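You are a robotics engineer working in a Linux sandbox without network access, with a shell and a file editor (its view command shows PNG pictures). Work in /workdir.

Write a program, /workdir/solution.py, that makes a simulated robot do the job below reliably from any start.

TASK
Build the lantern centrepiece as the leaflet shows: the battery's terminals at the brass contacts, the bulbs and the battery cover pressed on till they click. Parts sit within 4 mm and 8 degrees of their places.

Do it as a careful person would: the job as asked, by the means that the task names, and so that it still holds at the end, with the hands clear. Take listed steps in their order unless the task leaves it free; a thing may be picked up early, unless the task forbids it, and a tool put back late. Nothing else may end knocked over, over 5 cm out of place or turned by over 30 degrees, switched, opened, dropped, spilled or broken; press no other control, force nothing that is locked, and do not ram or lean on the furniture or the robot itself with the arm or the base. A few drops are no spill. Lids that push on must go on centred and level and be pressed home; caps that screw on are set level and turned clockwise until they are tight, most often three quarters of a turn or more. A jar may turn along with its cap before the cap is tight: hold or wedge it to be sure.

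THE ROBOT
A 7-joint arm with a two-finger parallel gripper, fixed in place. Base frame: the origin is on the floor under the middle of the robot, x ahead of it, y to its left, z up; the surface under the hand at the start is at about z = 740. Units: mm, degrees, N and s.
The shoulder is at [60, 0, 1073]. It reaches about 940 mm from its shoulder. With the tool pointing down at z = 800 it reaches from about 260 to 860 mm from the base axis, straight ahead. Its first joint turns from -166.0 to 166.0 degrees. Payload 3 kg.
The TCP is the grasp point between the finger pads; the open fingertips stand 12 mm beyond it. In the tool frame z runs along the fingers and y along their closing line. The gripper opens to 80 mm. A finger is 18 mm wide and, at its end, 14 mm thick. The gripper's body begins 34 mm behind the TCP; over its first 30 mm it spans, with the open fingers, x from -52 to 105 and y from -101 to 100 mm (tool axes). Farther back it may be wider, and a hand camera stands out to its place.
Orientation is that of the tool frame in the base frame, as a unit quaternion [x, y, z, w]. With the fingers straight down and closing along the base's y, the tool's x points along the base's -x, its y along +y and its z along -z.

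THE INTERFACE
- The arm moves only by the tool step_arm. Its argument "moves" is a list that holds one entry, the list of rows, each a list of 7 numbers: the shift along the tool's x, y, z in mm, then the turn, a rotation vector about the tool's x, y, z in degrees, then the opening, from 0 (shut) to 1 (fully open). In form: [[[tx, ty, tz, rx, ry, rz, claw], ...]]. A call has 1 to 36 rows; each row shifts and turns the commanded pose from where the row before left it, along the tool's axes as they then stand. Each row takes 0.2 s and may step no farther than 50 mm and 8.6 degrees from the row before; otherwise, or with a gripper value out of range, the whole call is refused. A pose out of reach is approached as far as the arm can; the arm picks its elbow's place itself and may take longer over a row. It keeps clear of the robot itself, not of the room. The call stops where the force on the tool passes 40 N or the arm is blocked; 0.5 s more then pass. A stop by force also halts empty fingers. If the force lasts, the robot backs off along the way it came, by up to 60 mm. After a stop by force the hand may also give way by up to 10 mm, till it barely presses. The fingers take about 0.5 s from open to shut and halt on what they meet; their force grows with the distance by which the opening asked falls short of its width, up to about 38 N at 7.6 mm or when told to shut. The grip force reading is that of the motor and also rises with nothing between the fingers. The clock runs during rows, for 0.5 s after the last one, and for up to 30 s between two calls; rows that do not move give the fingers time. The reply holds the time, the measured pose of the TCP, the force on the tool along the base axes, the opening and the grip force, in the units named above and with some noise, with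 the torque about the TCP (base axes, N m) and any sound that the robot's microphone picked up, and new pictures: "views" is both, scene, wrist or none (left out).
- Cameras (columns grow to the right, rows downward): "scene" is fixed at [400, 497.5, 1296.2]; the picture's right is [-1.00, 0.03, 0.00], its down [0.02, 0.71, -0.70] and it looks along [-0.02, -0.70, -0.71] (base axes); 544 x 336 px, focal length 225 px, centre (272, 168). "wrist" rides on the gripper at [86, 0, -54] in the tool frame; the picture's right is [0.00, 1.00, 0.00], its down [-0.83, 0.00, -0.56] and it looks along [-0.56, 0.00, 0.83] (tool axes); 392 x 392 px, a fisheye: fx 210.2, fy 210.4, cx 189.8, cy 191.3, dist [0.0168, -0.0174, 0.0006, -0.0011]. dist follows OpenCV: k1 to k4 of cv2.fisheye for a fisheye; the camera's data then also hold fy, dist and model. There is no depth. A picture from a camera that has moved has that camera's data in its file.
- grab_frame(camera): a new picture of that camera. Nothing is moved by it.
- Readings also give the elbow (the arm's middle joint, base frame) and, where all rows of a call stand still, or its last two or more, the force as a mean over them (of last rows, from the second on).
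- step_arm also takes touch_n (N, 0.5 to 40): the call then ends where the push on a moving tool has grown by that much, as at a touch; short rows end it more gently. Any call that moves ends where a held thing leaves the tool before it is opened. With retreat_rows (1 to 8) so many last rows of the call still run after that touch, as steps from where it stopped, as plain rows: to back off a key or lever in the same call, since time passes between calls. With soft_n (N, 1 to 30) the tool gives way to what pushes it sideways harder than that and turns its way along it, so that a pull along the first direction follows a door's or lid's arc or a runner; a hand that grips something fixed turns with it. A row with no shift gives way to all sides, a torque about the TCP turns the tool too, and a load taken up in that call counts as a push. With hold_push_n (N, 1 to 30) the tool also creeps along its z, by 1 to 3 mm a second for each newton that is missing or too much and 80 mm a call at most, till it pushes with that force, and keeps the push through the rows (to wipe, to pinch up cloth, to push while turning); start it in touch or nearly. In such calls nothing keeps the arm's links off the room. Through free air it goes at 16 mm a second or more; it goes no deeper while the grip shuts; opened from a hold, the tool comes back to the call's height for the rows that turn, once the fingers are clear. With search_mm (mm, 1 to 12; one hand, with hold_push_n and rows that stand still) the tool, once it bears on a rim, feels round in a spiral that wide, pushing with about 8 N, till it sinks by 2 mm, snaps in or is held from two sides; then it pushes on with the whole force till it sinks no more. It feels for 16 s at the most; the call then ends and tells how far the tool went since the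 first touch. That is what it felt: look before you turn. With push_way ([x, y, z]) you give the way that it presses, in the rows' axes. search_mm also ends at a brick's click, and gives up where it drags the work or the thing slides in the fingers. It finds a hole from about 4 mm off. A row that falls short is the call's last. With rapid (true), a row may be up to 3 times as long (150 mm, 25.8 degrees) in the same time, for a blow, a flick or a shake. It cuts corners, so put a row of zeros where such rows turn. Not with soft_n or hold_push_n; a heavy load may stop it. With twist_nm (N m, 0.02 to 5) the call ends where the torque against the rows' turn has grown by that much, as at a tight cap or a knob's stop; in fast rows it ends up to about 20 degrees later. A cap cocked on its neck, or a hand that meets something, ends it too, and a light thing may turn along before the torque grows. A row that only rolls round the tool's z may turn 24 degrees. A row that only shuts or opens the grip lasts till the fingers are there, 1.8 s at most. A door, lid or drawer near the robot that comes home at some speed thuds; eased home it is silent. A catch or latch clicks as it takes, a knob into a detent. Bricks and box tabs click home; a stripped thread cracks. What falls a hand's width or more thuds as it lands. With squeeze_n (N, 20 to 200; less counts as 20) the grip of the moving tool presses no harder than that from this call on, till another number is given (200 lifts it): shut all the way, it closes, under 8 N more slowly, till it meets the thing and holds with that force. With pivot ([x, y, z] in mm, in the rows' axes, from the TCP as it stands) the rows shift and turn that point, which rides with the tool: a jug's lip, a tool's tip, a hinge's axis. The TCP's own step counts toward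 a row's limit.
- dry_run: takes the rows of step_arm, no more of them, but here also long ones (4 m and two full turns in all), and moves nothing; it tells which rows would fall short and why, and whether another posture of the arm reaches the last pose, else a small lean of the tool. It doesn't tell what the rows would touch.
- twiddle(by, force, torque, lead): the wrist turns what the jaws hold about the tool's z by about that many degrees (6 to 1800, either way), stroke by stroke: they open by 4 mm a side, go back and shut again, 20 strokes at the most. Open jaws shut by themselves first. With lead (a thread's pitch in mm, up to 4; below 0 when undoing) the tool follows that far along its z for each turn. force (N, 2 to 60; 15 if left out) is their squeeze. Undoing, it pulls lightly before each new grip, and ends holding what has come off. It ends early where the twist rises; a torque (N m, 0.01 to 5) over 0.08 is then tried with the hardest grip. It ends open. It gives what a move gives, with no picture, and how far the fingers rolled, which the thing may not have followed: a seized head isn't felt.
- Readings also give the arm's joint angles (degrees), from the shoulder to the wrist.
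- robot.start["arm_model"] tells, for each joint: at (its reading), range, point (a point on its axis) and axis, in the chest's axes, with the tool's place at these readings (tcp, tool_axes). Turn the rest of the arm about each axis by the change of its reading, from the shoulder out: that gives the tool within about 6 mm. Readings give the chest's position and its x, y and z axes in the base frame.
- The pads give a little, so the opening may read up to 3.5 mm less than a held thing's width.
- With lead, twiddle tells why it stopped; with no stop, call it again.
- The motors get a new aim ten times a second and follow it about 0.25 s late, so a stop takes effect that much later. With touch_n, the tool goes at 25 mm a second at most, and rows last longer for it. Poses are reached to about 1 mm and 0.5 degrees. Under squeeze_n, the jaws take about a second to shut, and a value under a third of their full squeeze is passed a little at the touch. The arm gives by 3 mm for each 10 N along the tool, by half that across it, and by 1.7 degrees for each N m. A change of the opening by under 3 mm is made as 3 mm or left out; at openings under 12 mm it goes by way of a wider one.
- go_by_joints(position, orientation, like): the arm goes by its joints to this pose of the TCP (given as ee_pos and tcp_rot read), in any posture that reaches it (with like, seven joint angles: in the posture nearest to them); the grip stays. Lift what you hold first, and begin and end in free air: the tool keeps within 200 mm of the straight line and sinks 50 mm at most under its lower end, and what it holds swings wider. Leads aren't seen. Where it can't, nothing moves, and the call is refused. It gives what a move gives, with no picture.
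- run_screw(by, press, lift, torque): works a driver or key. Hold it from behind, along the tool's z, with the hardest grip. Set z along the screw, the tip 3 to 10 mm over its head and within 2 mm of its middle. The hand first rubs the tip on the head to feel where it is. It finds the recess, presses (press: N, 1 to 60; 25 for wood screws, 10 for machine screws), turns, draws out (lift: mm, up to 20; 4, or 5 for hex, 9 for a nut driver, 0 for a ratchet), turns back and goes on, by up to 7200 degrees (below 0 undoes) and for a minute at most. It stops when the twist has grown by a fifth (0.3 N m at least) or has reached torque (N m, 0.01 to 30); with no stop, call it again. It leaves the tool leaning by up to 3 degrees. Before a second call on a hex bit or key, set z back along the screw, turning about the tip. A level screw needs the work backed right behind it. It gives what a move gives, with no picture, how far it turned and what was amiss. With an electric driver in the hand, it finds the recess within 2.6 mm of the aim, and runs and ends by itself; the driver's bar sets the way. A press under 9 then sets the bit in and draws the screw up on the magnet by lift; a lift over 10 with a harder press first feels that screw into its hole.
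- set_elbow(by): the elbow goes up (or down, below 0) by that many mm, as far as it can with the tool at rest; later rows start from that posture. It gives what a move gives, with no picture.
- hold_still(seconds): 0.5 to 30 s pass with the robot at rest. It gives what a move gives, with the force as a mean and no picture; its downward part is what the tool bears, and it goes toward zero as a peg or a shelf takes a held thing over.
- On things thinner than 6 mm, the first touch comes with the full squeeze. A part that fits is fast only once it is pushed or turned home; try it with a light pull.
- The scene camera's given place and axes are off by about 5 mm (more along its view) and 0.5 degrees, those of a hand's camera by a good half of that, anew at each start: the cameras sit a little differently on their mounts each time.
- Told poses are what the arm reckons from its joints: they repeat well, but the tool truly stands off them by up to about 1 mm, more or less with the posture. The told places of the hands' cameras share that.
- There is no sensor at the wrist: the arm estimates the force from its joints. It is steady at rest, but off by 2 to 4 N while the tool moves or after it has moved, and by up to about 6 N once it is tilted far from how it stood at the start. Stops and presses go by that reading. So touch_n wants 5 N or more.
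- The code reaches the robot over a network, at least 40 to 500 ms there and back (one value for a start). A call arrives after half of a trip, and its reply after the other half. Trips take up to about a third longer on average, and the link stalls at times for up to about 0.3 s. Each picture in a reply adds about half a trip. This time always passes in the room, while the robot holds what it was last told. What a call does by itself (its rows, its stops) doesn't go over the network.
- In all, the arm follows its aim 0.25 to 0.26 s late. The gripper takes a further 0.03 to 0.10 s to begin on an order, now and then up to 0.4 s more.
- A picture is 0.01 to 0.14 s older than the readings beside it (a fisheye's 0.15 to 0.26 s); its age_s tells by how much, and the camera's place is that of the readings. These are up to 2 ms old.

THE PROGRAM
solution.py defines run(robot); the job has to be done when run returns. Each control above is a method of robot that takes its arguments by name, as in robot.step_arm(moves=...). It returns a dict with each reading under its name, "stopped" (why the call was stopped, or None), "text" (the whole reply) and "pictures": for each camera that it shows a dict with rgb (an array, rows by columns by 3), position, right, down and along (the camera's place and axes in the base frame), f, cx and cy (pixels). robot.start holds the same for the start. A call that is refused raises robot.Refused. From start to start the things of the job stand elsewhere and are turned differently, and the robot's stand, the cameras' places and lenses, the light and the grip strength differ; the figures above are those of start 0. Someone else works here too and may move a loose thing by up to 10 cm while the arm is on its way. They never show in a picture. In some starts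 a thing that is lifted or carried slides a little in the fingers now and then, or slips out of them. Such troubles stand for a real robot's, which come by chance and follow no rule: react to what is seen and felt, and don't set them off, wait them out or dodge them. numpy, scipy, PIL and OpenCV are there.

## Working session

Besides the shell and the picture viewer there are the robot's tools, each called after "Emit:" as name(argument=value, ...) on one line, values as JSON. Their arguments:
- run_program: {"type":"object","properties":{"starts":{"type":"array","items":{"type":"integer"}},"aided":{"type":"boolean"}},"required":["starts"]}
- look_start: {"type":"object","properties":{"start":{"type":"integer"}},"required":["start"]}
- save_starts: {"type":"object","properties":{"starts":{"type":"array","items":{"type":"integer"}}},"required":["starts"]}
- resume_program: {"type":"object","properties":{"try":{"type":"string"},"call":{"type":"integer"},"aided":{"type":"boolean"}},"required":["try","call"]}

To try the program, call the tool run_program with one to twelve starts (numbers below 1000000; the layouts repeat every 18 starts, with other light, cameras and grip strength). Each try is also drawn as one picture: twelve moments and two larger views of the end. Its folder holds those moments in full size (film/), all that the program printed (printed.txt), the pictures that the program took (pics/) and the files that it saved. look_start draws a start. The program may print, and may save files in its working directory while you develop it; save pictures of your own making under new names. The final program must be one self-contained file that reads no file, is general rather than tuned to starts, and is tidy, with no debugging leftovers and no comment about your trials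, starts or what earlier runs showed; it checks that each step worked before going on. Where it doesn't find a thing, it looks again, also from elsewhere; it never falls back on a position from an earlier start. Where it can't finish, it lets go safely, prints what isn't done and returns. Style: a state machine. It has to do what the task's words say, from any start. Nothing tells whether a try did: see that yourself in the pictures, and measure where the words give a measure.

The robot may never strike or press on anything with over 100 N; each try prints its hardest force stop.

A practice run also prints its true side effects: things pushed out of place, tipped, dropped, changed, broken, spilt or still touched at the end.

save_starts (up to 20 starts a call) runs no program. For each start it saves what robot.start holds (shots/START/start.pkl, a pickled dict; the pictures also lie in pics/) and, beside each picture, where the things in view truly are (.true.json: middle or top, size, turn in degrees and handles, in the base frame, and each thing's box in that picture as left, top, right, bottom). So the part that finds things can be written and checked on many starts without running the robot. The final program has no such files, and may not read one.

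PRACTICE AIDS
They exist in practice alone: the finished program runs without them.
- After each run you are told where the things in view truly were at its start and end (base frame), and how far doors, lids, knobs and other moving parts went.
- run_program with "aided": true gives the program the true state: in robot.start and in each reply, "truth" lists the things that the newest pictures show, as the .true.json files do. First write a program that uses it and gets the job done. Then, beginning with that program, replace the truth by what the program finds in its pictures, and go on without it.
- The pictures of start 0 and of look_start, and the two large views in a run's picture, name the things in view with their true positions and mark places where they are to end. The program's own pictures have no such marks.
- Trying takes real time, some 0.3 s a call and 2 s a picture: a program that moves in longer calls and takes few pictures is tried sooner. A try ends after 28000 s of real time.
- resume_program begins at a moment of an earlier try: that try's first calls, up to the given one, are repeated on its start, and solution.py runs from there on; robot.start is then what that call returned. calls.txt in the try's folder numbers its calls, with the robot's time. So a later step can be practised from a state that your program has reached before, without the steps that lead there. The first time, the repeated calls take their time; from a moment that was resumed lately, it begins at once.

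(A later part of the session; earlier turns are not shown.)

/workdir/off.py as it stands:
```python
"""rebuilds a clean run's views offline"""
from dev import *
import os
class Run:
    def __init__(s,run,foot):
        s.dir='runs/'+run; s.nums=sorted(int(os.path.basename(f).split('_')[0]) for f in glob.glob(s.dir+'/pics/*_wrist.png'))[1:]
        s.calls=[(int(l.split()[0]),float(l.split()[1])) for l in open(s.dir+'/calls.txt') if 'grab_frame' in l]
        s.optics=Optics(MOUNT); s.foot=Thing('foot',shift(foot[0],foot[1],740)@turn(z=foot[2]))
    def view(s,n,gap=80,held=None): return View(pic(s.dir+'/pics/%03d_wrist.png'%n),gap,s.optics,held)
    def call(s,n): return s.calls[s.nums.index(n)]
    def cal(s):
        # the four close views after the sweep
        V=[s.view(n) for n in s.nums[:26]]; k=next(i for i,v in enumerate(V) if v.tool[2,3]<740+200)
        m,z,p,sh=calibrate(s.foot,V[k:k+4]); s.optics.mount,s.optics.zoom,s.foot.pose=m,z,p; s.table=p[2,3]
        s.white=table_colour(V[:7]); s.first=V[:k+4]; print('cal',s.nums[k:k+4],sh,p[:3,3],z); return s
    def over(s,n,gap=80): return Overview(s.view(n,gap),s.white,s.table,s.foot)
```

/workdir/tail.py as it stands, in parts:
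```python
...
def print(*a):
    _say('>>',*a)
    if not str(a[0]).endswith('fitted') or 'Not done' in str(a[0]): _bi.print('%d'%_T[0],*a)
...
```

View /workdir/runs/041_start253/film.png

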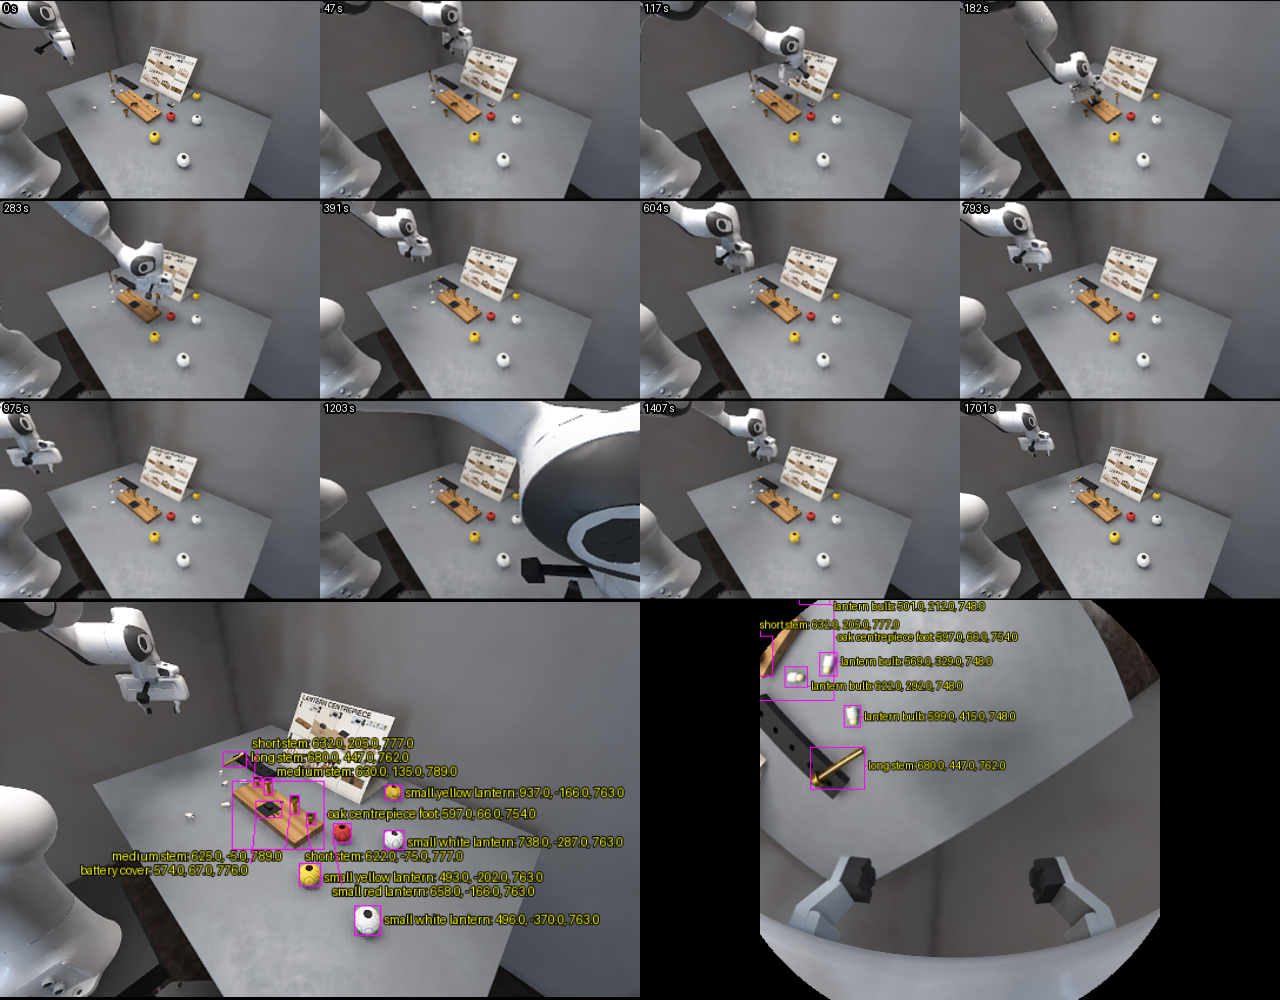

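```bash
cd /workdir && cat src/c_find.py
```

```text
# ---------------------------------------------------------------- finding things

TRUSTED = 0.31
# The kinds that a patch of these colours may be.
FAMILIES = [
    (("red",), ("red lantern",)),
    (("yellow",), ("yellow lantern",)),
    (("brass",), tuple(HEAD_TOP)),
    (("navy", "yellow"), ("battery",)),
    (("white",), ("white lantern",)),
    (("white", "cream"), ("bulb",)),
    (("black",), ("cover", "holder")),
    (("wood",), ("foot",)),
]


def grounded(kind, pose):
    """The pose shifted so that the thing's middle is over the origin and its lowest point on z = 0."""
    lowest_z = min(apply(pose, piece.corners)[:, 2].min() for piece in SHAPES[kind])
    return shift(*-apply(pose, MIDDLE[kind])[:2], -lowest_z) @ pose


@lru_cache(maxsize=None)
def resting_poses(kind):
    """The ways in which a kind may rest with its middle over the origin, upright first: (pose, does its turn show)."""
    if kind in HEAD_TOP:
        tipped = [turn(y=90 - np.degrees(np.arctan(8 / (HEAD_TOP[kind] - 12))))]
    elif kind in LANTERNS:
        tipped = [turn(y=45), turn(y=90)]
    else:
        tipped = {"bulb": [turn(y=93)], "cover": [turn(x=180), turn(x=149)],
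                  "battery": [turn(x=180), turn(x=90), turn(x=-90), turn(y=-90), turn(y=90)]}.get(kind, [])
    return [(shift(*-MIDDLE[kind][:2]), kind in ANGULAR)] + [(grounded(kind, pose), True) for pose in tipped]


@lru_cache(maxsize=None)
def any_poses(kind):
    """Poses of a kind around the origin that come near every way in which it may be turned."""
    poses = []
    for lean in range(0, 91 if kind in LANTERNS else 181, 30):
        rolls = range(0, 180 if kind == "cover" else 360, 30) if kind in ANGULAR and lean % 180 else [0]
        yaws = range(0, 360, 30) if kind in ANGULAR or lean % 180 else [0]
        poses += [turn(z=yaw) @ turn(y=lean) @ turn(z=roll) for yaw, roll in product(yaws, rolls)]
    return [pose @ shift(*-skin(kind).mean(0)) for pose in poses]


def table_colour(views):
    """The colour of the bare table: the commonest grey among the lighter pixels that look down."""
    samples = []
    for view in views:
        grid = np.array(list(product(range(60, 330, 6), range(40, 230, 6))))
        samples.append(view.image[grid[:, 1], grid[:, 0]])
    samples = np.vstack(samples)
    grey = samples[np.ptp(samples, axis=1) < 0.22 * samples.mean(1)]
    light = grey[grey.mean(1) > 0.65 * np.percentile(grey.mean(1), 85)]
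    return np.median(light, axis=0)


def filled(mask):
    outlines, _ = cv2.findContours(mask.astype(np.uint8), cv2.RETR_EXTERNAL, cv2.CHAIN_APPROX_SIMPLE)
    return cv2.drawContours(np.zeros(mask.shape, np.uint8), outlines, -1, 1, cv2.FILLED) > 0


def grown(mask, pixels):
    return cv2.dilate(mask.astype(np.uint8), np.ones((2 * pixels + 1,) * 2, np.uint8)) > 0


class Overview:
    """A picture from well above the table, sorted into colours."""

    def __init__(self, view, white, table, foot=None):
        self.view, self.table = view, table
        self.back, self.eye = inv(view.camera), view.camera[:3, 3]
        self.size = view.image.shape[:2]
        pixels = np.mgrid[:self.size[0], :self.size[1]][::-1].transpose(1, 2, 0)
        rays = view.rays(pixels[::2, ::2])
        shown = view.shows(1000 * rays.reshape(-1, 3)).reshape(rays.shape[:2])
        shown &= rays @ view.camera[2, :3] < -0.45
        self.shown = ~grown(cv2.resize((~shown).astype(np.uint8), self.size[::-1]), 2)
        if view.held:
            self.shown &= ~grown(self.paint(view.held), 6)
        self.colours = self.sort_colours(cv2.GaussianBlur(view.image, (0, 0), 0.7) / white)
        if foot:
            self.colours["brass"] &= ~(self.colours["wood"] & grown(self.paint(foot), 2))

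    def sort_colours(self, image):
        r, g, b = (image + 0.05).transpose(2, 0, 1)
        warm, red, light = (r - b) / (r + b), (r - g) / (r + g), image.mean(2)
        plain = self.shown & (abs(warm) < 0.035)
        dither = np.where(np.indices(self.size).sum(0) % 2, 255, 0)
        levels = np.where(plain, np.clip(150 * light, 1, 254), dither).astype(np.uint8)

        def against_table(span):
            window = 2 * int(span * self.view.focal[0] / (self.eye[2] - self.table) / 2) + 1
            return 150 * light / np.clip(cv2.medianBlur(levels, min(window, 151)), 40, 200)

        near, wide = against_table(55), against_table(130)
        clipped = self.view.image[..., 0] > 248
        return {
            "red": (red > 0.28) & (warm > 0.3),
            "wood": (warm > 0.1) & ((red > 0.3 * warm) | clipped) & (red < 0.33),
            "yellow": (warm > 0.2) & (red < 0.3 * warm + 0.01) & (wide > 0.45),
            "brass": ((warm > 0.16) | clipped & (warm > 0.04)) & (red < 0.4 * warm + 0.02),
            "cream": (warm > 0.045) & (warm < 0.22) & (near > 0.85) & (wide > 0.7),
            "white": (abs(warm) < 0.1) & (wide > 0.8) & ((near > 1.1) | (wide > 1.2) | (warm > 0.025) & (near > 0.9)),
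            "navy": filled(~grown(~grown((warm < -0.035) & (wide < 0.95), 2), 2)),
            "black": (wide < 0.62) & (warm > -0.08) & (warm < 0.17),
            "hole": wide < 0.8,
            "light": light > 0.75,
            "table": plain & (light > 0.45) & (near > 0.8) & (near < 1.15),
            "paper": (light > 1.17) | (warm > 0.03) & (light > 0.85),
        }

    def paint(self, thing):
        """For each pixel, the number (from 1) of the thing's piece that it would show."""
        canvas = np.zeros(self.size, np.uint8)
        pose = self.back @ thing.pose
        eye = inv(pose)[:3, 3]
        for number, piece in enumerate(thing.shape, 1):
            if number > 1 and thing.shape[0].hides(eye, piece.centre[None])[0]:
                continue
            points = apply(pose, piece.points if piece.radius > 60 else piece.corners)
            points = points[points[:, 2] > 0]
            if len(points):
                outline = cv2.convexHull((8 * self.view.pixels(points)).round().astype(np.int32))
                cv2.fillConvexPoly(canvas, outline, number, shift=3)
        return canvas

    def shows_table_at(self, spot):
        column, row = self.view.pixels(apply(self.back, [*spot[:2], self.table])).round().astype(int)
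        near = np.s_[max(row - 15, 0):max(row + 15, 0), max(column - 15, 0):max(column + 15, 0)]
        return (self.shown[near] & self.colours["light"][near]).sum() > 400

    def open_to_view(self, things):
        covered = np.zeros(self.size, bool)
        for thing in things:
            covered |= self.paint(thing) > 0
        return self.shown & ~grown(covered, 1)

    def sees(self, thing, others=()):
        """Whether nearly all of the thing is in the picture, near enough and not covered."""
        corners = apply(thing.pose, np.vstack([piece.corners[::3 if len(piece.corners) > 8 else 1]
                                               for piece in thing.shape]))
        columns, rows = self.view.pixels(apply(self.back, corners)).round().astype(int).T
        inside = self.shown[np.clip(rows, 0, self.size[0] - 1), np.clip(columns, 0, self.size[1] - 1)]
        if inside.mean() < 0.85 or norm(thing.centre - self.eye) > 520:
            return False
        return (inside & ~hidden(self.eye, corners + 2 * UP, others, 0)).mean() > 0.8

    def likeness(self, thing, free):
        """How well the colours inside the thing's outline are its own, and those around it are not."""
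        canvas = self.paint(thing)
        inside = np.flatnonzero((canvas > 0) & free)
        around = np.flatnonzero(grown(canvas, 3) & ~grown(canvas, 1) & free)
        if not len(inside) or not len(around):
            return 0.0
        own = [self.colours[piece.colour] for piece in thing.shape]
        right = sum(mask.flat[inside[canvas.flat[inside] == number]].sum() for number, mask in enumerate(own, 1))
        return right / len(inside) * (1 - own[0].flat[around].mean())

    def laid_over(self, thing, free, patch):
        """The thing shifted on the table till its middle in the picture is that of the patch."""
        for _ in range(2):
            where = np.flatnonzero(self.paint(thing))
            where = where[free.flat[where]]
            if len(where):
                middles = [np.mean(np.unravel_index(p, self.size), axis=1)[::-1] for p in (where, patch)]
                spots = self.view.on_level(middles, thing.centre[2])
                thing.pose = shift(*(spots[1] - spots[0])) @ thing.pose
        return thing

    def explanations(self, patch, kinds, free):
        """Things that would look like this patch of pixels."""
        pixels = np.transpose(np.unravel_index(patch, self.size))[:, ::-1]
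        for kind in kinds:
            for pose, turn_shows in resting_poses(kind):
                spot = self.view.on_level(pixels.mean(0), self.table + apply(pose, MIDDLE[kind])[2])
                place = shift(spot[0], spot[1], self.table)
                if not 0.45 < len(patch) / max(np.count_nonzero(self.paint(Thing(kind, place @ pose))), 1) < 1.9:
                    continue
                yaws = [0]
                if turn_shows:
                    outline = self.view.on_level(pixels, spot[2])[:, :2].astype(np.float32)
                    yaws = cv2.minAreaRect(outline)[2] + np.arange(0, 360, 90 if kind in ("foot", "holder") else 30)
                guesses = [self.laid_over(Thing(kind, place @ turn(z=yaw) @ pose), free, patch) for yaw in yaws]
                rough = [self.likeness(guess, free) for guess in guesses]
                for k in np.argsort(rough)[::-1][:4 if kind == "cover" else 2]:
                    if rough[k] > max(0.25, max(rough) - 0.1):
                        yield guesses[k]

    def leaflet_guesses(self):
        """Leaflets that stand on a long straight border of a big pale patch, facing the robot."""
        mask = ~grown(~grown(self.colours["paper"] & self.shown, 2), 4)
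        outlines, _ = cv2.findContours(grown(mask, 2).astype(np.uint8), cv2.RETR_EXTERNAL, cv2.CHAIN_APPROX_NONE)
        for outline in outlines:
            if cv2.contourArea(outline) > 2500:
                spots = self.view.on_level(outline[:, 0], self.table)[:, :2].astype(np.float32)
                corners = cv2.approxPolyDP(cv2.convexHull(spots, clockwise=True), 8, True)[:, 0]
                for left, right in zip(np.roll(corners, -1, axis=0), corners):
                    yaw = heading(right - left)
                    if 130 < norm(right - left) < 460 and angle(turn(z=yaw)[:2, 1], left + right) < 55:
                        for end, side in ((left, 1), (right, -1)):
                            yield Thing("leaflet", shift(*end, self.table) @ turn(z=yaw) @ shift(x=210 * side))

    def patches(self, colours, free):
        """The connected patches of these colours, as masks."""
        mask = np.any([self.colours[colour] for colour in colours], axis=0) & free
        mask = filled(~grown(~grown(mask, 1), 1)) & free
        _, labels, stats, _ = cv2.connectedComponentsWithStats(mask.astype(np.uint8))
        return [labels == label for label in 1 + np.flatnonzero(stats[1:, cv2.CC_STAT_AREA] > 25)]

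    def guesses(self, known, wanted):
        """Things of the wanted kinds, resting on the table, that may explain what the known ones leave over."""
        free = self.open_to_view(known)
        for colours, kinds in FAMILIES:
            for patch in self.patches(colours, free):
                rim = grown(patch, 5) & ~grown(patch, 2) & free
                if rim.any() and self.colours["table"][rim].mean() > 0.4:
                    yield from self.explanations(np.flatnonzero(patch), [k for k in kinds if k in wanted], free)

    def stray_rays(self, kind, known):
        """Directions from the eye to unexplained patches, even on the foot, of the kind's colour and about its size."""
        colours = next(colours for colours, kinds in FAMILIES if kind in kinds)
        free = self.open_to_view([thing for thing in known if thing.kind not in ("foot", "battery")])
        for patch in self.patches(colours, free):
            spot = self.view.on_level(np.argwhere(patch).mean(0)[::-1], self.table + 20)
            if 0.25 < patch.sum() / max(np.count_nonzero(self.paint(Thing(kind, shift(*spot - MIDDLE[kind])))), 1) < 3:
                yield unit(spot - self.eye)


def alike(a, b, within=3):
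    """Whether two guesses are the same thing in the same pose."""
    if a.kind != b.kind or norm(a.centre - b.centre) > within:
        return False
    along, up = (a.pose[:3, axis] @ b.pose[:3, axis] for axis in (0, 2))
    if a.kind in ANGULAR:
        return min(up, abs(along) if a.kind in ("holder", "cover") else along) > 0.94
    return (abs(up) if a.kind in LANTERNS else up) > 0.94


def gap_to(thing, points):
    """About how far the nearest of the points stays from the thing; below zero inside it."""
    local = apply(inv(thing.pose), points)
    return min((local @ piece.planes[:, :3].T + piece.planes[:, 3]).max(1).min() for piece in thing.shape)


def overlap(a, b):
    """Whether two things would stand inside each other."""
    return any(gap_to(other, apply(one.pose, [piece.centre for piece in one.shape])) < 3
               for one, other in ((a, b), (b, a)))


def borne_out(thing, overviews, others, spread, reaches=NEAR_REACHES):
    """The thing's pose refined in these pictures, and how well the best three bear it out."""
    pose, shares = locate(thing, [overview.view for overview in overviews], spread, others, reaches)
    scores = shares * [overview.likeness(Thing(thing.kind, pose), overview.shown) for overview in overviews]
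    return pose, np.sort(scores)[-3:].prod() ** (1 / min(len(scores), 3))


def clearest(thing, overviews, others):
    """The two to four near pictures that show the thing best, or none."""
    overviews = [overview for overview in overviews if overview.sees(thing, others)]
    overviews = sorted(overviews, key=lambda overview: norm(overview.eye - thing.centre))[:6]
    looks = np.array([overview.likeness(thing, overview.shown) for overview in overviews])
    order = np.argsort(-looks)[:4]
    return [overviews[k] for k in order] if len(order) > 1 and np.median(looks[order]) > 0.12 else []


def trust(thing, overviews, others):
    """Refines the thing's place in the pictures that show it, and tells how well they bear it out."""
    overviews = clearest(thing, overviews, others)
    if not overviews:
        return 0.0
    pose, score = borne_out(thing, overviews, others, (12, 12, 8 if thing.kind == "foot" else 1, 0, 0, 30))
    thing.pose = slid(thing.pose, pose)
    return score


def find_lean(lantern, overviews, others):
    """Tries every lean for a lantern that is tipped or fits poorly, since its outline is much the same in all."""
    overviews = clearest(lantern, overviews, others)
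    if not overviews:
        return
    _, score = borne_out(lantern, overviews, others, (1, 1, 1, 0, 0, 1))
    upright = lantern.pose[2, 2] > 0.98
    if upright and score > 0.55:
        return
    poses = [lantern.pose] + [shift(*lantern.centre) @ pose for pose in any_poses(lantern.kind)]
    found = [borne_out(Thing(lantern.kind, pose), overviews, others, (3, 3, 1.5, 20, 20, 20)) for pose in poses]
    pose, better = max(found, key=lambda entry: entry[1])
    if better > score + 0.1 * upright:
        place = shift(*apply(pose, MIDDLE[lantern.kind])[:2], overviews[0].table)
        attitude = np.eye(4) if abs(pose[2, 2]) > 0.95 else pose @ turn(x=180 * (pose[2, 2] < 0))
        lantern.pose = place @ grounded(lantern.kind, attitude)


def find_things(overviews, known, wanted):
    """As many of the wanted things (a count for each kind) as the pictures show, the surest first."""
    found, wanted = [], Counter(wanted)
    for _ in range(2):
        guesses = []
        for overview in overviews:
            for guess in overview.guesses(known + found, +wanted):
                if not any(alike(guess, other) for other in guesses):
                    guesses.append(guess)
        scores = [trust(guess, overviews, known + found) for guess in guesses]
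        for k in np.argsort(scores)[::-1]:
            guess = guesses[k]
            if scores[k] > TRUSTED and wanted[guess.kind] > 0 and not any(overlap(guess, t) for t in known + found):
                found.append(guess)
                wanted[guess.kind] -= 1
        if not +wanted:
            break
    return found


def stray_spots(kind, overviews, known):
    """Places where the rays to unexplained patches of this kind meet, the best attested first."""
    rays = [(overview.eye, ray) for overview in overviews for ray in overview.stray_rays(kind, known)]
    spots = np.zeros((0, 3))
    for (eye, ray), (other_eye, other_ray) in combinations(rays, 2):
        along = np.linalg.lstsq(np.c_[ray, -other_ray], other_eye - eye, rcond=None)[0]
        ends = eye + along[0] * ray, other_eye + along[1] * other_ray
        if angle(ray, other_ray) > 12 and norm(ends[0] - ends[1]) < 8 and -5 < ends[0][2] - overviews[0].table < 150:
            spots = np.vstack([spots, np.mean(ends, axis=0)])
    while len(spots):
        apart = norm(spots[:, None] - spots, axis=2)
        thickest = apart[(apart < 12).sum(1).argmax()]
        yield spots[thickest < 12].mean(0)
        spots = spots[thickest > 30]


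def find_stray(kind, spot, overviews, known, foot):
    """A thing of this kind that lies near the spot at any height and lean, or None."""
    def merit(entry):
        """Poses that neither float nor sink in are preferred."""
        points = apply(entry[0], skin(kind))
        return entry[1] * (1 if -4 < (points[:, 2] - floor_under(points, foot)).min() < 6 else 0.6)

    if len(overviews) < 2:
        return None
    spot = next((better for better in stray_spots(kind, overviews, known) if norm(better - spot) < 25), spot)
    guesses = [Thing(kind, shift(*spot) @ pose) for pose in any_poses(kind)]
    guesses.sort(key=lambda guess: -sum(overview.likeness(guess, overview.shown) for overview in overviews))
    for count in (30, 6):
        found = [borne_out(guess, overviews, known, (8, 8, 8, 25, 25, 25), reaches)
                 for guess, reaches in product(guesses[:count], (NEAR_REACHES, FAR_REACHES))]
        found.sort(key=merit, reverse=True)
        guesses = [Thing(kind, pose, stray=True) for pose, _ in found]
    return guesses[0] if found[0][1] > 0.8 * TRUSTED else None


def find_leaflet(overviews):
    """The leaflet whose sheet is pale, with bare table around it, in all the pictures; or None."""
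    def score(leaflet):
        inside = around = 0
        for overview in overviews:
            sheet = overview.paint(leaflet) > 0
            pale = overview.colours["paper"]
            inside += (2 * pale[sheet & overview.shown] - 1.0).sum()
            around += pale[grown(sheet, 10) & ~grown(sheet, 2) & overview.shown].sum()
        return inside - 2 * around

    guesses = [guess for overview in overviews for guess in overview.leaflet_guesses()]
    leaflet = max(guesses, key=score, default=None)
    if leaflet is None or score(leaflet) < 2000:
        return None
    views = [overview.view for overview in overviews if overview.paint(leaflet).any()]
    leaflet.pose, _ = locate(leaflet, views, (35, 35, 1, 0, 0, 10), reaches=(10, 6, 4, 2))
    return leaflet
```

```bash
cd /workdir && cat src/e_plan.py | sed -n 1,160p
```

```text
# ---------------------------------------------------------------- grips and free space

GATE = 112
TIP_ROOM = 1.8
TIP_CORNERS = np.array(box((-9, 9), (0,), (-6, 12)), float)


def tip_depth(tool, up=UP):
    """How far the fingertips reach below the TCP."""
    return -(TIP_CORNERS @ tool[:3, :3].T @ up).min()


@dataclass
class Grip:
    """The tool's pose in a thing's frame, the width held, and how much it is disliked for taking and for fitting.

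    The hand may come down `askew` by some degrees; closing, it turns the thing into the grip.
    With `set_down`, the thing is to be let go on the table with the hand at that tilt.
    A `snug` grip leaves the fingers little play, so the hand goes its last way along them.
    """
    pose: np.ndarray
    width: float
    cost: float
    fitting_cost: float = 0.0
    askew: float = 0.0
    set_down: float = None
    snug: bool = False

    @property
    def opening(self):
        return self.width + 7 if self.snug else open_gap(self.width)

    def on(self, thing):
        return nudged(thing.pose, np.r_[0, 0, 0, 0, 0, self.askew], thing.centre) @ self.pose


def box_grips(floor, sides):
    """Grips on a flat thing from above, with the fingertips `floor` over its underside."""
    for (yaw, width, cost), half_turn, tilt in product(sides, (0, 180), (0, -10, 10, -20, 20, -30, 30, 40)):
        tool = hand(yaw + half_turn, tilt)
        tool = shift(z=floor + tip_depth(tool)) @ tool
        yield Grip(tool, width, cost + abs(tilt) / 5)
        for askew in (-30, -15, 15, 30) if tilt in (0, 20) else ():
            yield Grip(tool, width, cost + abs(tilt) / 5 + 15 + abs(askew) / 3, np.inf, askew)


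def tipping_grips(thing, floor):
    """Grips on a battery or cover that is not level and face up; tilting the hand then tips it toward that."""
    cover, face = thing.kind == "cover", thing.pose[:3, 2]
    widths, steepest = ((59.5, 57.5, 17), 80) if cover else ((47, 26, 16), 48)
    for axis, half_turn, tilt in product(range(3), (90, -90), (-28, -22, -10, 0, 20, 40)):
        slope, yaw = abs(thing.pose[2, axis]), heading(thing.pose[:3, axis]) + half_turn
        to_camera = hand(yaw)[:3, 0]
        righting = (heading([face[2], face @ to_camera]) + 140) % 360 - 140 if axis < 2 else 0
        spot, spare = thing.centre, 0
        if cover and righting > 60:
            spare = 55
            along_plate = np.cross(thing.pose[:3, axis], face)
            spot = apply(thing.pose, (0, 0, 5)) + 18 * np.sign(along_plate @ (to_camera + UP / 2)) * along_plate
        tool = shift(*spot) @ hand(yaw, tilt)
        tool[2, 3] = max(tool[2, 3], floor + TIP_ROOM + tip_depth(tool))
        set_down = np.clip(tilt + righting - spare, -28, steepest)
        lean_left = abs(tilt + righting - set_down)
        falls_back = lean_left > (79 if cover else 113 if abs(righting) > 135 else 48)
        cost = lean_left / 5 + 60 * falls_back + abs(tilt) / 10 + 30 * slope + (0, 4, 60)[axis]
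        if slope < 0.5:
            yield Grip(inv(thing.pose) @ tool, widths[axis], cost, np.inf, set_down=set_down)


def round_grips(thing, floor):
    """Grips across the axis of a stem, bulb or lantern, standing or lying."""
    stem, bulb = thing.kind in HEAD_TOP, thing.kind == "bulb"
    width = 27 if stem else 15.5 if bulb else 51

    def at_height(tool):
        return shift(z=HEAD_TOP[thing.kind] - 5 if stem else 1.8 + tip_depth(tool) if bulb else 23.5) @ tool

    def fitting_cost(tilt):
        """A raised camera does not see a stem's shank, and a hand from below cannot fit anything."""
        return np.inf if abs(tilt) > 95 else 10 if stem and tilt > 20 else 0

    if thing.pose[2, 2] > 0.8:
        for yaw, tilt in product(range(0, 360, 15), (0, 12, -12, 22, -22, 32, -32, 42, -42, 47, 52, -52)):
            tool = at_height(hand(yaw, tilt))
            yield Grip(tool, width, abs(tilt) / 6, fitting_cost(tilt))
            if abs(tilt) > 40 and not bulb:
                yield Grip(tool @ shift(z=-6), width, 8 + abs(tilt) / 6, np.inf)
        return
    upward = heading(thing.pose[2, :3])
    tilts = (-45, -38, -53, -62, -75, -90, -110, -125, 60, 68, 78, 90, 110, 135)
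    for half_turn, tilt in product((0, 180), tilts if stem or bulb else (*tilts, -22, 0, 22, 42)):
        tool = thing.pose @ at_height(hand(upward + half_turn, tilt))
        if tool[2, 2] < -0.4:
            tool[2, 3] = max(tool[2, 3], floor + TIP_ROOM + tip_depth(tool))
            cost = abs(tilt + 45) / 6 if tilt < 0 else tilt / 12
            yield Grip(inv(thing.pose) @ tool, width, cost, fitting_cost(tilt))
            for askew in (-25, 25) * bulb:
                yield Grip(inv(thing.pose) @ tool, width, cost + 20, np.inf, askew)
    if bulb:
        for half_turn, tilt in product((90, -90), (0, -15, -28, 15, 30, 45)):
            tool = shift(*thing.centre) @ hand(heading(thing.pose[:3, 2]) + half_turn, tilt)
            tool[2, 3] = floor + TIP_ROOM + tip_depth(tool)
            yield Grip(inv(thing.pose) @ tool, 28, 6 + abs(tilt) / 10, np.inf)


def reaching_grips(thing, floor):
    """Grips on a far lantern with one finger behind it and one before it, as deep as the table allows."""
    for aside, side, lean in product(range(-21, 22, 3), (-1, 1), range(30, 38)):
        tool = shift(*thing.centre) @ hand(heading(thing.centre) + aside + 90 * side) @ turn(x=side * lean)
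        short = (floor + TIP_ROOM - lowest(tool[None], finger_boxes(50, 56))[0]) / -tool[2, 2]
        yield Grip(inv(thing.pose) @ tool @ shift(z=-short), 50, 4 * short - 30, np.inf, snug=True)


def grips(thing, floor):
    if thing.kind in LANTERNS and norm(thing.centre[:2]) > 850:
        return [*round_grips(thing, floor), *reaching_grips(thing, floor)]
    if thing.kind not in ANGULAR:
        return list(round_grips(thing, floor))
    if thing.pose[2, 2] < 0.985:
        return list(tipping_grips(thing, floor))
    if thing.kind == "battery":
        return list(box_grips(5, [(0, 26, 0), (90, 47, 3)]))
    return list(box_grips(8.3, [(0, 13.5, 0), (90, 31.5, 3)]))


def nudging_tools(thing, yaw, floor):
    """Poses of the closed fingertips just behind a thing, to push it toward yaw, and how much each is disliked."""
    frame = shift(*thing.centre[:2], max(floor + TIP_ROOM, thing.centre[2] - 14)) @ turn(z=yaw)
    points = apply(inv(frame) @ thing.pose, skin(thing.kind))
    for aside in (0, -5, 5, -10, 10):
        rear = points[abs(points[:, 1] - aside) < 30, 0].min()
        for spin, tilt in product(range(0, 360, 90), (0, 22, -22, 45, -45, 60)):
            tool = hand(spin, tilt)
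            tool = shift(*-12 * tool[:2, 2], tip_depth(tool)) @ tool
            yield frame @ shift(rear - 22, aside) @ tool, abs(aside) + abs(tilt) / 10


@lru_cache(maxsize=None)
def skin(kind):
    """Points spread over the surface of a kind."""
    spacing = {"leaflet": 14, "foot": 9, "holder": 9}.get(kind, 5)
    points = []
    for piece in SHAPES[kind]:
        for triangle in piece.corners[ConvexHull(piece.corners).simplices]:
            count = int(1.5 * np.ptp(triangle, axis=0).max() / spacing) + 1
            points += [np.array([i, j, count - i - j]) / count @ triangle
                       for i in range(count + 1) for j in range(count + 1 - i)]
    points = np.array(points)
    points = points[np.argsort(-norm(points - MIDDLE[kind], axis=1))]
    return points[np.unique((points / spacing).round(), axis=0, return_index=True)[1]]


def cloud(things):
    return np.vstack([np.zeros((0, 3))] + [apply(thing.pose, skin(thing.kind)) for thing in things])


# Boxes in the tool's frame, as ranges of x, y and z: body, connector, camera and its stalk.
BODY = np.array([[(-32, 32), (-103, 103), (-100, -34)], [(-54, -30), (-45, 45), (-105, -47)],
                 [(72, 106), (-20, 20), (-80, -47)], [(30, 95), (-20, 20), (-105, -62)]], float)
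# The same with no allowance for its rounded edges, for grips that can be had no other way.
```

```bash
cd /workdir && sed -n 1,143p src/f_map.py
```

```text
# ---------------------------------------------------------------- the map

@dataclass(eq=False)
class Slot:
    """A place in the centrepiece: `seat` is its pose on the foot, `entry` the depth of the fit."""
    kind: str
    seat: np.ndarray
    entry: float
    stem: "Slot" = None
    needs_click: bool = False
    part: Thing = None
    clicked: bool = False
    adopted: bool = False
    tries: int = 0
    presses: int = 0

    @property
    def turns(self):
        return {"battery": [0], "cover": [0, 180]}.get(self.kind, range(0, 360, 15))

    @property
    def round(self):
        return len(self.turns) > 2


def leaflet_slots():
    """The places in the order of the leaflet's steps; within a step the low outer ones come first."""
    row = [(0, "short stem", "white lantern"), (4, "short stem", "white lantern"),
           (1, "medium stem", "yellow lantern"), (3, "medium stem", "yellow lantern"),
           (2, "long stem", "red lantern")]
    stems = [Slot(kind, shift(*HOLES[hole], SOCKET_FLOOR), 20) for hole, kind, _ in row]
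    tops = [stem.seat @ shift(z=HEAD_TOP[stem.kind]) for stem in stems]
    return [Slot("battery", shift(0, POCKET_Y, SOCKET_FLOOR), 20),
            Slot("cover", shift(0, POCKET_Y, 25.3), 3, needs_click=True), *stems,
            *(Slot("bulb", top, PIN, stem, needs_click=True) for stem, top in zip(stems, tops)),
            *(Slot(kind, top, 29, stem) for stem, top, (_, _, kind) in zip(stems, tops, row))]


class Bench:
    """What stands where on the table, what is in the hand, and what has been fitted."""

    def __init__(self):
        self.table, self.white, self.ground = TABLE, None, None
        self.foot, self.leaflet, self.loose, self.held = None, None, [], None
        self.slots = leaflet_slots()

    def fitted(self):
        return [slot.part for slot in self.slots if slot.part]

    def things(self, *but):
        everything = [self.foot, self.leaflet, *self.loose, *self.fitted()]
        return [thing for thing in everything if thing and thing not in but]

    def next_slot(self):
        return next((slot for slot in self.slots if not slot.part), None)

    def unaccounted(self):
        """How many of each kind are neither on the table, in the hand nor fitted."""
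        expected = Counter([slot.kind for slot in self.slots if not slot.part] + ["holder"])
        return expected - Counter(thing.kind for thing in self.loose + [self.held] if thing)

    def missing_parts(self):
        return self.unaccounted() - Counter(["holder"])

    def vacate(self, slot):
        """Takes the slot's part, and whatever sits on it, off the map."""
        for other in self.slots:
            if slot in (other, other.stem):
                other.part = None

    def with_support(self, part):
        """The part, and the foot too if the part is over it."""
        return [part] + [self.foot] * bool(floor_under(part.centre, self.foot) > self.table + 1)

    def beyond_ground(self, points):
        """How far the points lie outside the area over which the things stood at first."""
        return (points[..., :2] @ self.ground.equations[:, :2].T + self.ground.equations[:, 2]).max(-1)

    def seat(self, slot):
        return self.foot.pose @ slot.seat

    def right_at(self, slot):
        """The things that the fingers come close to when they work at this slot."""
        if slot.stem:
            return [other.part for other in self.slots if slot.stem in (other, other.stem)]
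        return [self.foot] + self.fitted()[:2]

    def overview(self, view):
        return Overview(view, self.white, self.table, self.foot)

    def move_foot(self, pose):
        change = slid(self.foot.pose, pose) @ inv(self.foot.pose)
        for thing in [self.foot, *self.fitted()]:
            thing.pose = change @ thing.pose

    def follow_foot(self, views):
        """Corrects the foot's place by these pictures; tells whether it may still be near there."""
        others = self.things(self.foot)
        views = [view for view in views
                 if edges_in_sight(self.foot, view, others + [view.held] * bool(view.held)) > 40]
        if not views:
            return True
        riders = [slot.part for slot in self.slots[1:] if slot.part and not slot.stem]
        pose, shares = locate(self.foot, views, (0.5, 0.5, 0.6, 0, 0, 0.15), others, (3, 2, 1.5), riders=riders)
        if shares.mean() < 0.7:
            pushed = locate(self.foot, views, (8, 8, 0.3, 0, 0, 3), others, FAR_REACHES, riders=riders)
            if pushed[1].mean() > shares.mean() + 0.12:
                pose, shares = pushed
        if shares.mean() > 0.35:
            self.move_foot(pose)
        return shares.mean() > 0.35

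    def found_again(self, thing, overview, enough=0.25):
        """The pose of a loose thing in a close picture, or None if it is not near its old place."""
        found = []
        for x, y in ((0, 0), (6, 0), (-6, 0), (0, 6), (0, -6)):
            guess = Thing(thing.kind, shift(x, y) @ thing.pose)
            pose, shares = locate(guess, [overview.view], (3, 3, 0.7, 0, 0, 8), self.things(thing), (6, 4, 2.5, 1.5))
            if shares[0] > 0.65:
                return pose
            found.append((shares[0], pose))
        share, pose = max(found, key=lambda entry: entry[0])
        if share > enough and share * overview.likeness(Thing(thing.kind, pose), overview.shown) > 0.08:
            return pose
        return None

    def take_stock(self, views):
        """Brings the map up to date with these pictures."""
        overviews = [self.overview(view) for view in views]
        if not self.follow_foot([overview.view for overview in overviews if overview.sees(self.foot)][:4]):
            for foot in find_things(overviews, [self.leaflet] * bool(self.leaflet), ["foot"]):
                self.move_foot(foot.pose)
        for thing in list(self.loose):
            others = self.things(thing)
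            seen = [overview for overview in overviews if overview.sees(thing, others)]
            if len(seen) > 1 and trust(thing, seen, others) < 0.7 * TRUSTED:
                self.loose.remove(thing)
        if self.unaccounted():
            self.loose += find_things(overviews, self.things(), self.unaccounted())
        for thing in self.loose:
            if thing.kind in LANTERNS and not thing.stray:
                find_lean(thing, overviews, self.things(thing))
```

```bash
cd /workdir && export OMP_NUM_THREADS=1 OPENBLAS_NUM_THREADS=1 && python - <<'E'
from off import *
R=Run('041_start253',(597,66,-92))
print(' '.join('%d:%d:%s'%(n,R.call(n)[0],','.join('%d'%x for x in R.view(n).tool[:3,3])) for n in R.nums if 250<n<480))
E
```

```text
254:223:705,-6,921 257:226:629,135,881 260:229:628,134,848 270:238:629,134,857 275:243:663,423,921 278:246:664,423,847 287:254:664,424,921 291:258:625,-3,881 294:261:623,-6,848 304:270:625,-4,857 311:276:647,482,946 314:279:646,482,872 325:290:660,339,974 329:293:559,408,974 332:296:510,522,974 337:301:261,-385,999 340:304:404,-265,1000 343:307:484,-95,1000 347:310:484,93,999 350:313:404,264,1000 353:316:260,385,999 356:319:79,434,999 360:323:309,605,1029 363:326:457,519,1029 367:329:578,398,1030 370:332:664,250,1030 373:335:708,85,1030 376:338:708,-85,1030 379:341:665,-250,1029 382:344:579,-398,1029 385:347:458,-519,1029 388:350:311,-604,1029 393:354:556,-63,974 396:357:512,51,975 399:360:530,172,974 402:363:666,313,974 405:366:567,387,974 408:369:521,502,974 415:375:122,-466,1000 418:378:311,-396,999 421:381:455,-253,999 424:384:525,-62,999 427:387:508,140,999 431:390:406,317,1000 434:393:239,434,1000 438:397:289,650,1029 441:400:450,569,1029 444:403:583,448,1029 447:406:681,297,1029 450:409:737,126,1029 453:412:748,-53,1029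 456:415:709,-230,1029 460:418:628,-390,1030 463:421:508,-524,1029 466:424:357,-621,1030 470:428:603,-92,974 473:431:562,57,974 476:434:567,212,974 479:437:687,286,974
```

```bash
cd /workdir && export OMP_NUM_THREADS=1 OPENBLAS_NUM_THREADS=1 && sed -n 160,280p src/e_plan.py; sed -n 168,213p src/f_map.py; sed -n 241,372p src/f_map.py
```

```text
# The same with no allowance for its rounded edges, for grips that can be had no other way.
LEAN_BODY = BODY + [5, -5]


def finger_boxes(least, most):
    """The room that the fingers take while their gap goes from `most` to `least`."""
    return np.array([[(-9, 9), sorted([side * (least / 2 + inner), side * (most / 2 + outer)]), z]
                     for side in (-1, 1) for inner, outer, z in ((0, 14.5, (-8, 12)), (5, 28, (-34, -7)))], float)


def held_box(held):
    points = apply(held.pose, skin(held.kind))
    return np.stack([points.min(0), points.max(0)], 1)[None]


def box_clearance(tools, boxes, points):
    """For each pose of the tool, the least distance (up to 60) from its boxes to the points."""
    least = np.full(len(tools), 60.0)
    middles, halves = boxes.mean(2), np.ptp(boxes, axis=2) / 2
    bound = (norm(middles, axis=1) + norm(halves, axis=1)).max() + 60
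    for k, tool in enumerate(tools):
        offsets = points - tool[:3, 3]
        local = offsets[np.einsum("ij,ij->i", offsets, offsets) < bound ** 2] @ tool[:3, :3]
        if len(local):
            outside = np.maximum(abs(local[:, None] - middles) - halves, 0)
            least[k] = min(60, np.sqrt(np.einsum("ijk,ijk->ij", outside, outside).min()))
    return least


def lowest(tools, boxes):
    """The height of the boxes' lowest corner for each pose of the tool."""
    corners = np.vstack([box(*ranges) for ranges in boxes])
    return (tools[:, 2, :3] @ corners.T).min(1) + tools[:, 2, 3]


@dataclass
class Stance:
    """A pose of the tool, the arm's joints for it, and how much it is disliked."""
    tool: np.ndarray
    joints: np.ndarray
    cost: float


class Space:
    """Where the arm can be among the things on the table; poses near the `shunned` ones are disliked."""

    def __init__(self, kinematics, table, things, shunned):
        self.kinematics, self.table, self.things, self.shunned = kinematics, table, things, shunned

    def arm_clearance(self, joints, points):
        """How far the wrist and the forearm stay from the points, the table and the robot's own column."""
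        tools, joint_points, _ = self.kinematics.forward(joints)
        elbow, wrist = joint_points[:, 3], joint_points[:, 5]
        balls = np.stack([tools[:, :3, 3] - behind * tools[:, :3, 2] for behind in (124, 166, 207, 248)]
                         + [wrist + share * (elbow - wrist) for share in (0, 0.2, 0.4)], 1)
        radii = np.array([50, 56, 56, 52, 85, 80, 70])
        least = np.minimum(balls[..., 2] - self.table, norm((balls - self.kinematics.shoulder)[..., :2], axis=2) - 65)
        least[:, 5:] = balls[:, 5:, 2] - self.table
        if len(points):
            least = np.minimum(least, KDTree(points).query(balls, distance_upper_bound=160)[0])
        return (least - radii).min(1)

    def stances(self, tools, width, touched, rise=GATE, body=BODY):
        """For each pose, a Stance if the hand can come down to it and work on `touched` there, else None."""
        tools = np.array(tools)
        joints, good = self.kinematics.inverse(tools)
        good[good] = self.kinematics.inverse(shift(z=rise) @ tools[good], joints[good])[1] if good.any() else []
        room = np.where(good, lowest(tools, body) - self.table, -1)
        everything, others = cloud(self.things), cloud([t for t in self.things if t not in touched])
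        fingers = finger_boxes(width, open_gap(width))
        if good.any():
            room[good] = np.minimum(room[good], self.arm_clearance(joints[good], everything))
        for z in (0, 25, 55):
            for boxes, points in ((fingers, others), (body, everything)):
                good = room > 3
                room[good] = np.minimum(room[good], box_clearance(shift(z=z) @ tools[good], boxes, points))
        to_limit = np.minimum(joints - self.kinematics.low, self.kinematics.high - joints).min(1)
        costs = (np.maximum(18 - room, 0) ** 2 / 12 + np.maximum(62 - joints[:, 3], 0) / 4
                 + np.maximum(25 - to_limit, 0) / 2 + abs(joints[:, 6] + 30) / 150 + abs(joints[:, 4]) / 60
                 + np.maximum(abs(joints[:, 2]) - 15, 0) / 4)
        for tool in self.shunned:
            offsets = inv(tool) @ tools
            costs += 10 * ((norm(offsets[:, :3, 3], axis=1) < 30) & (np.einsum("nii->n", offsets) > 3.75))
        return [Stance(*entry) if fits else None for fits, *entry in zip(room > 3, tools, joints, costs)]

    def route(self, start, start_joints, goal, gap, held):
        """Two poses over the start and the goal between which the arm swings clear of everything."""
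        points = cloud(self.things)
        boxes = np.vstack([BODY, finger_boxes(gap, gap)] + ([held_box(held)] if held else []))
        ends, postures = np.array([start, goal.tool]), np.array([start_joints, goal.joints])
        inward = unit((self.kinematics.shoulder - ends[:, :3, 3]) * [1, 1, 0])
        for level, drawn_in in product(ends[:, 2, 3].min() + np.arange(0, 300, 30), (0, 60, 130)):
            raised = ends.copy()
            raised[:, 2, 3] = np.maximum(raised[:, 2, 3], level)
            far = norm((ends[:, :3, 3] - self.kinematics.shoulder)[:, :2], axis=1) > 640
            raised[:, :3, 3] += drawn_in * inward * far[:, None]
            joints, good = self.kinematics.inverse(raised, postures)
            if not good.all():
                continue
            swing = np.linspace(*joints, 24)
            tools = self.kinematics.forward(swing)[0]
            ramps = np.vstack([np.linspace(end, top, 5)[1:] for end, top in zip(ends, raised)])
            room = np.minimum(box_clearance(tools, boxes, points), lowest(tools, boxes) - self.table - 25)
            if min(room.min(), self.arm_clearance(swing, points).min()) > 20:
                if not drawn_in or box_clearance(ramps, boxes, points).min() > 8:
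                    return raised[0], swing, raised[1]
        raise Trouble("no free way for the arm")


def open_gap(width):
    return min(width + 19, 78) if width else 0


def best(choices):
    return min(filter(None, choices), key=lambda choice: choice.cost, default=None)


# ---------------------------------------------------------------- planning

DETOUR = 14


@dataclass
class Plan:
    """How to take a part, and whether it is to be put aside rather than fitted."""
    part: Thing
    grip: Grip
    stance: Stance
    cost: float
    aside: bool = False

    @property
    def rough(self):
        """Whether it is uncertain how the part will lie once it is put aside."""
        return self.part.stray or self.grip.askew != 0 or self.grip.set_down is not None


@dataclass
class Shove:
    """A push with the closed fingertips, from the stance along `way`."""
    part: Thing
    stance: Stance
    way: np.ndarray
    cost: float


class Planner:
    """Chooses parts, grips and stances."""

    def __init__(self, kinematics, bench):
        self.kinematics, self.bench, self.shunned = kinematics, bench, []

    def space(self, *but):
        return Space(self.kinematics, self.bench.table, self.bench.things(*but), self.shunned)

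    def placings(self, held, width, poses, touched, but=()):
        """Stances that bring the held thing into each of these poses."""
        return self.space(*but).stances([pose @ inv(held.pose) for pose in poses], width, touched, GATE - 25)

    def release_height(self, tool):
        """How far over this pose the tool must stop to keep its fingertips off the foot."""
        return max(0, self.bench.foot.pose[2, 3] + FOOT_TOP + TIP_ROOM + tip_depth(tool) - tool[2, 3])

    def direct_plan(self, slot, plans, but=()):
        """The cheapest of these plans by which their part also goes into the slot."""
        chosen, tried = None, set()
        for plan in plans:
            cost = plan.cost + plan.grip.fitting_cost
            key = tuple((plan.grip.pose[2] if slot.round else plan.grip.pose).round(2).flat)
            if cost < (chosen.cost if chosen else np.inf) and key not in tried:
                tried.add(key)
                held = Thing(slot.kind, inv(plan.grip.pose))
                stance = self.fitting_stance(slot, held, plan.grip.width, [plan.part, *but])
                chosen = best([chosen, stance and replace(plan, cost=cost + stance.cost)])
        return chosen

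    def cheapest(self, slot, parts, but=()):
        """The best plan to fill the slot, straight away or by putting the part aside first."""
        ways = [self.ways_to_take(part, but) for part in parts]
        direct = best(self.direct_plan(slot, plans, but) for plans in ways)
        if direct and (direct.cost < DETOUR or slot.tries > 2):
            return direct
        take = best(sum(ways, []))
        seated = Thing(slot.kind, self.bench.seat(slot))
        place = best(self.ways_to_take(seated, [*parts, *but], self.bench.right_at(slot)))
        return best([direct, take and place and replace(take, cost=take.cost + DETOUR + place.cost, aside=True)])

    def plan(self, slot, parts):
        """The next thing to take for this slot: a stray, one of the parts, or another that is in their way."""
        stray = best(sum((self.ways_to_take(thing) for thing in self.bench.loose if thing.stray), []))
        if stray:
            return replace(stray, aside=True)
        plan = self.cheapest(slot, parts)
        if plan and plan.cost < 3 * DETOUR:
            return plan
        movable = [thing for thing in self.bench.loose if thing.kind != "holder" and thing not in parts]
        ideal = self.cheapest(slot, parts, movable)
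        if not ideal:
            return plan

        def distance(thing):
            return min(norm(thing.centre - spot) for spot in (ideal.part.centre, self.bench.seat(slot)[:3, 3]))

        blockers = sorted((thing for thing in movable if distance(thing) < 330), key=distance, reverse=True)
        for thing in list(blockers):
            fewer = [other for other in blockers if other is not thing]
            left_there = self.cheapest(slot, [ideal.part], fewer)
            if left_there and left_there.cost < ideal.cost + DETOUR:
                blockers = fewer
        take = best(sum(map(self.ways_to_take, blockers), []))
        return best([plan, take and replace(take, cost=take.cost + ideal.cost + DETOUR * len(blockers), aside=True)])

    def pushed(self, part, way):
        """The part as it would lie after a push; None if that takes it into something or toward the table's edge."""
        bench, moved = self.bench, Thing(part.kind, shift(*way) @ part.pose)
        before, after = cloud([part]), cloud([moved])
        for other in bench.things(*bench.with_support(part)):
            if gap_to(other, after) < min(gap_to(other, before), 4) - 2.5:
                return None
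        if bench.beyond_ground(moved.centre) > max(bench.beyond_ground(part.centre) + 3, -10):
            return None
        moved.pose[2, 3] += floor_under(moved.centre, bench.foot) - floor_under(part.centre, bench.foot)
        return moved

    def chance_of_grip(self, part, but):
        """The share of the turns that a pushed part may end up with in which it can be gripped."""
        poses = [nudged(part.pose, np.r_[0, 0, 0, 0, 0, by], part.centre) for by in (-25, 0, 25)]
        return np.mean([bool(self.ways_to_take(Thing(part.kind, pose), but)) for pose in poses])

    def shove(self, part):
        """The best push that takes a part to where it can be gripped, or at least toward more room; or None."""
        bench, touched, choices = self.bench, self.bench.with_support(part), []
        for yaw in heading(bench.foot.pose[:3, 0]) + np.arange(0, 360, 30):
            along = turn(z=yaw)[:3, 0]
            tools, dislikes = zip(*nudging_tools(part, yaw, floor_under(part.centre, bench.foot)))
            starts = [replace(stance, cost=stance.cost + dislike)
                      for stance, dislike in zip(self.space().stances(tools, 0, touched), dislikes) if stance]
            for distance in range(15, 400, 15):
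                moved, way = starts and self.pushed(part, distance * along), (distance + 12) * along
                ends = moved and self.space(part).stances([shift(*way) @ start.tool for start in starts], 0, touched)
                if not ends or not any(ends):
                    break
                starts = [start for start, end in zip(starts, ends) if end]
                freed = distance > 15 and self.chance_of_grip(moved, [part])
                room = min(60, *(gap_to(other, cloud([moved])) for other in bench.things(part)))
                cost = best(starts).cost + abs(distance - 45) / 5 + (1 - freed) * (150 - room)
                choices.append(Shove(part, best(starts), way, cost))
                if freed == 1:
                    break
        return best(choices)

    def free_spots(self):
        """Places on the table that are easy to reach, the roomiest first."""
        spots = np.array([self.kinematics.around_shoulder(bearing, radius, self.bench.table)[:3, 3]
                          for bearing, radius in product(range(-90, 91, 4), range(380, 700, 25))])
        spots = spots[self.bench.beyond_ground(spots) < -10]
        room = KDTree(cloud(self.bench.things())[:, :2]).query(spots[:, :2])[0]
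        remote = abs(norm((spots - self.kinematics.shoulder)[:, :2], axis=1) - 500)
        return spots[np.argsort(remote / 6 - np.minimum(room, 130))]

    def parking_stance(self, slot, width):
        """The best way to set the held thing down so that it is good to take again, or None."""
        held = self.bench.held
        to_hand = heading(-held.pose[2, :3])
        attitudes = [pose @ turn(z=0 if pose[2, 2] > 0.8 else heading(pose[2, :3]) - to_hand)
                     for pose, _ in resting_poses(held.kind)[:1 if held.kind in ANGULAR else None]]
        choices = []
        for spot, attitude in product(self.free_spots()[:30:3], attitudes[::-1 if held.kind == "bulb" else 1]):
            for stance in self.stances_to_set_down(spot, attitude, width)[:3]:
                plans = self.ways_to_take(Thing(held.kind, stance.tool @ held.pose))
                again = self.direct_plan(slot, plans) if held.kind == slot.kind else best(plans)
                choices.append(replace(stance, cost=stance.cost + (again.cost if again else 100)))
            if choices and best(choices).cost < 8 + len(choices):
                break
        return best(choices)

    def tipping_stance(self, tilt, width):
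        """The best way to let the held thing go at the table with the hand at or near this tilt, or None."""
        held = self.bench.held
        for share in (1, 0.93, 0.8, 0):
            attitude = grounded(held.kind, hand(0, share * tilt) @ held.pose)
            tool = attitude @ inv(held.pose)
            lift = max(0, 7 - lowest(tool[None], BODY)[0], TIP_ROOM + tip_depth(tool) - tool[2, 3])
            stance = best(sum((self.stances_to_set_down(spot + lift * UP, attitude, width)
                               for spot in self.free_spots()[:30:4]), []))
            if stance:
                return stance
        return None

    def stances_to_set_down(self, spot, attitude, width):
        """Stances that set the held thing on the spot in this attitude, turned any way; the best first."""
        poses = [shift(*spot) @ turn(z=yaw) @ attitude for yaw in range(0, 360, 30)]
        return sorted(filter(None, self.placings(self.bench.held, width, poses, ())), key=lambda stance: stance.cost)
```

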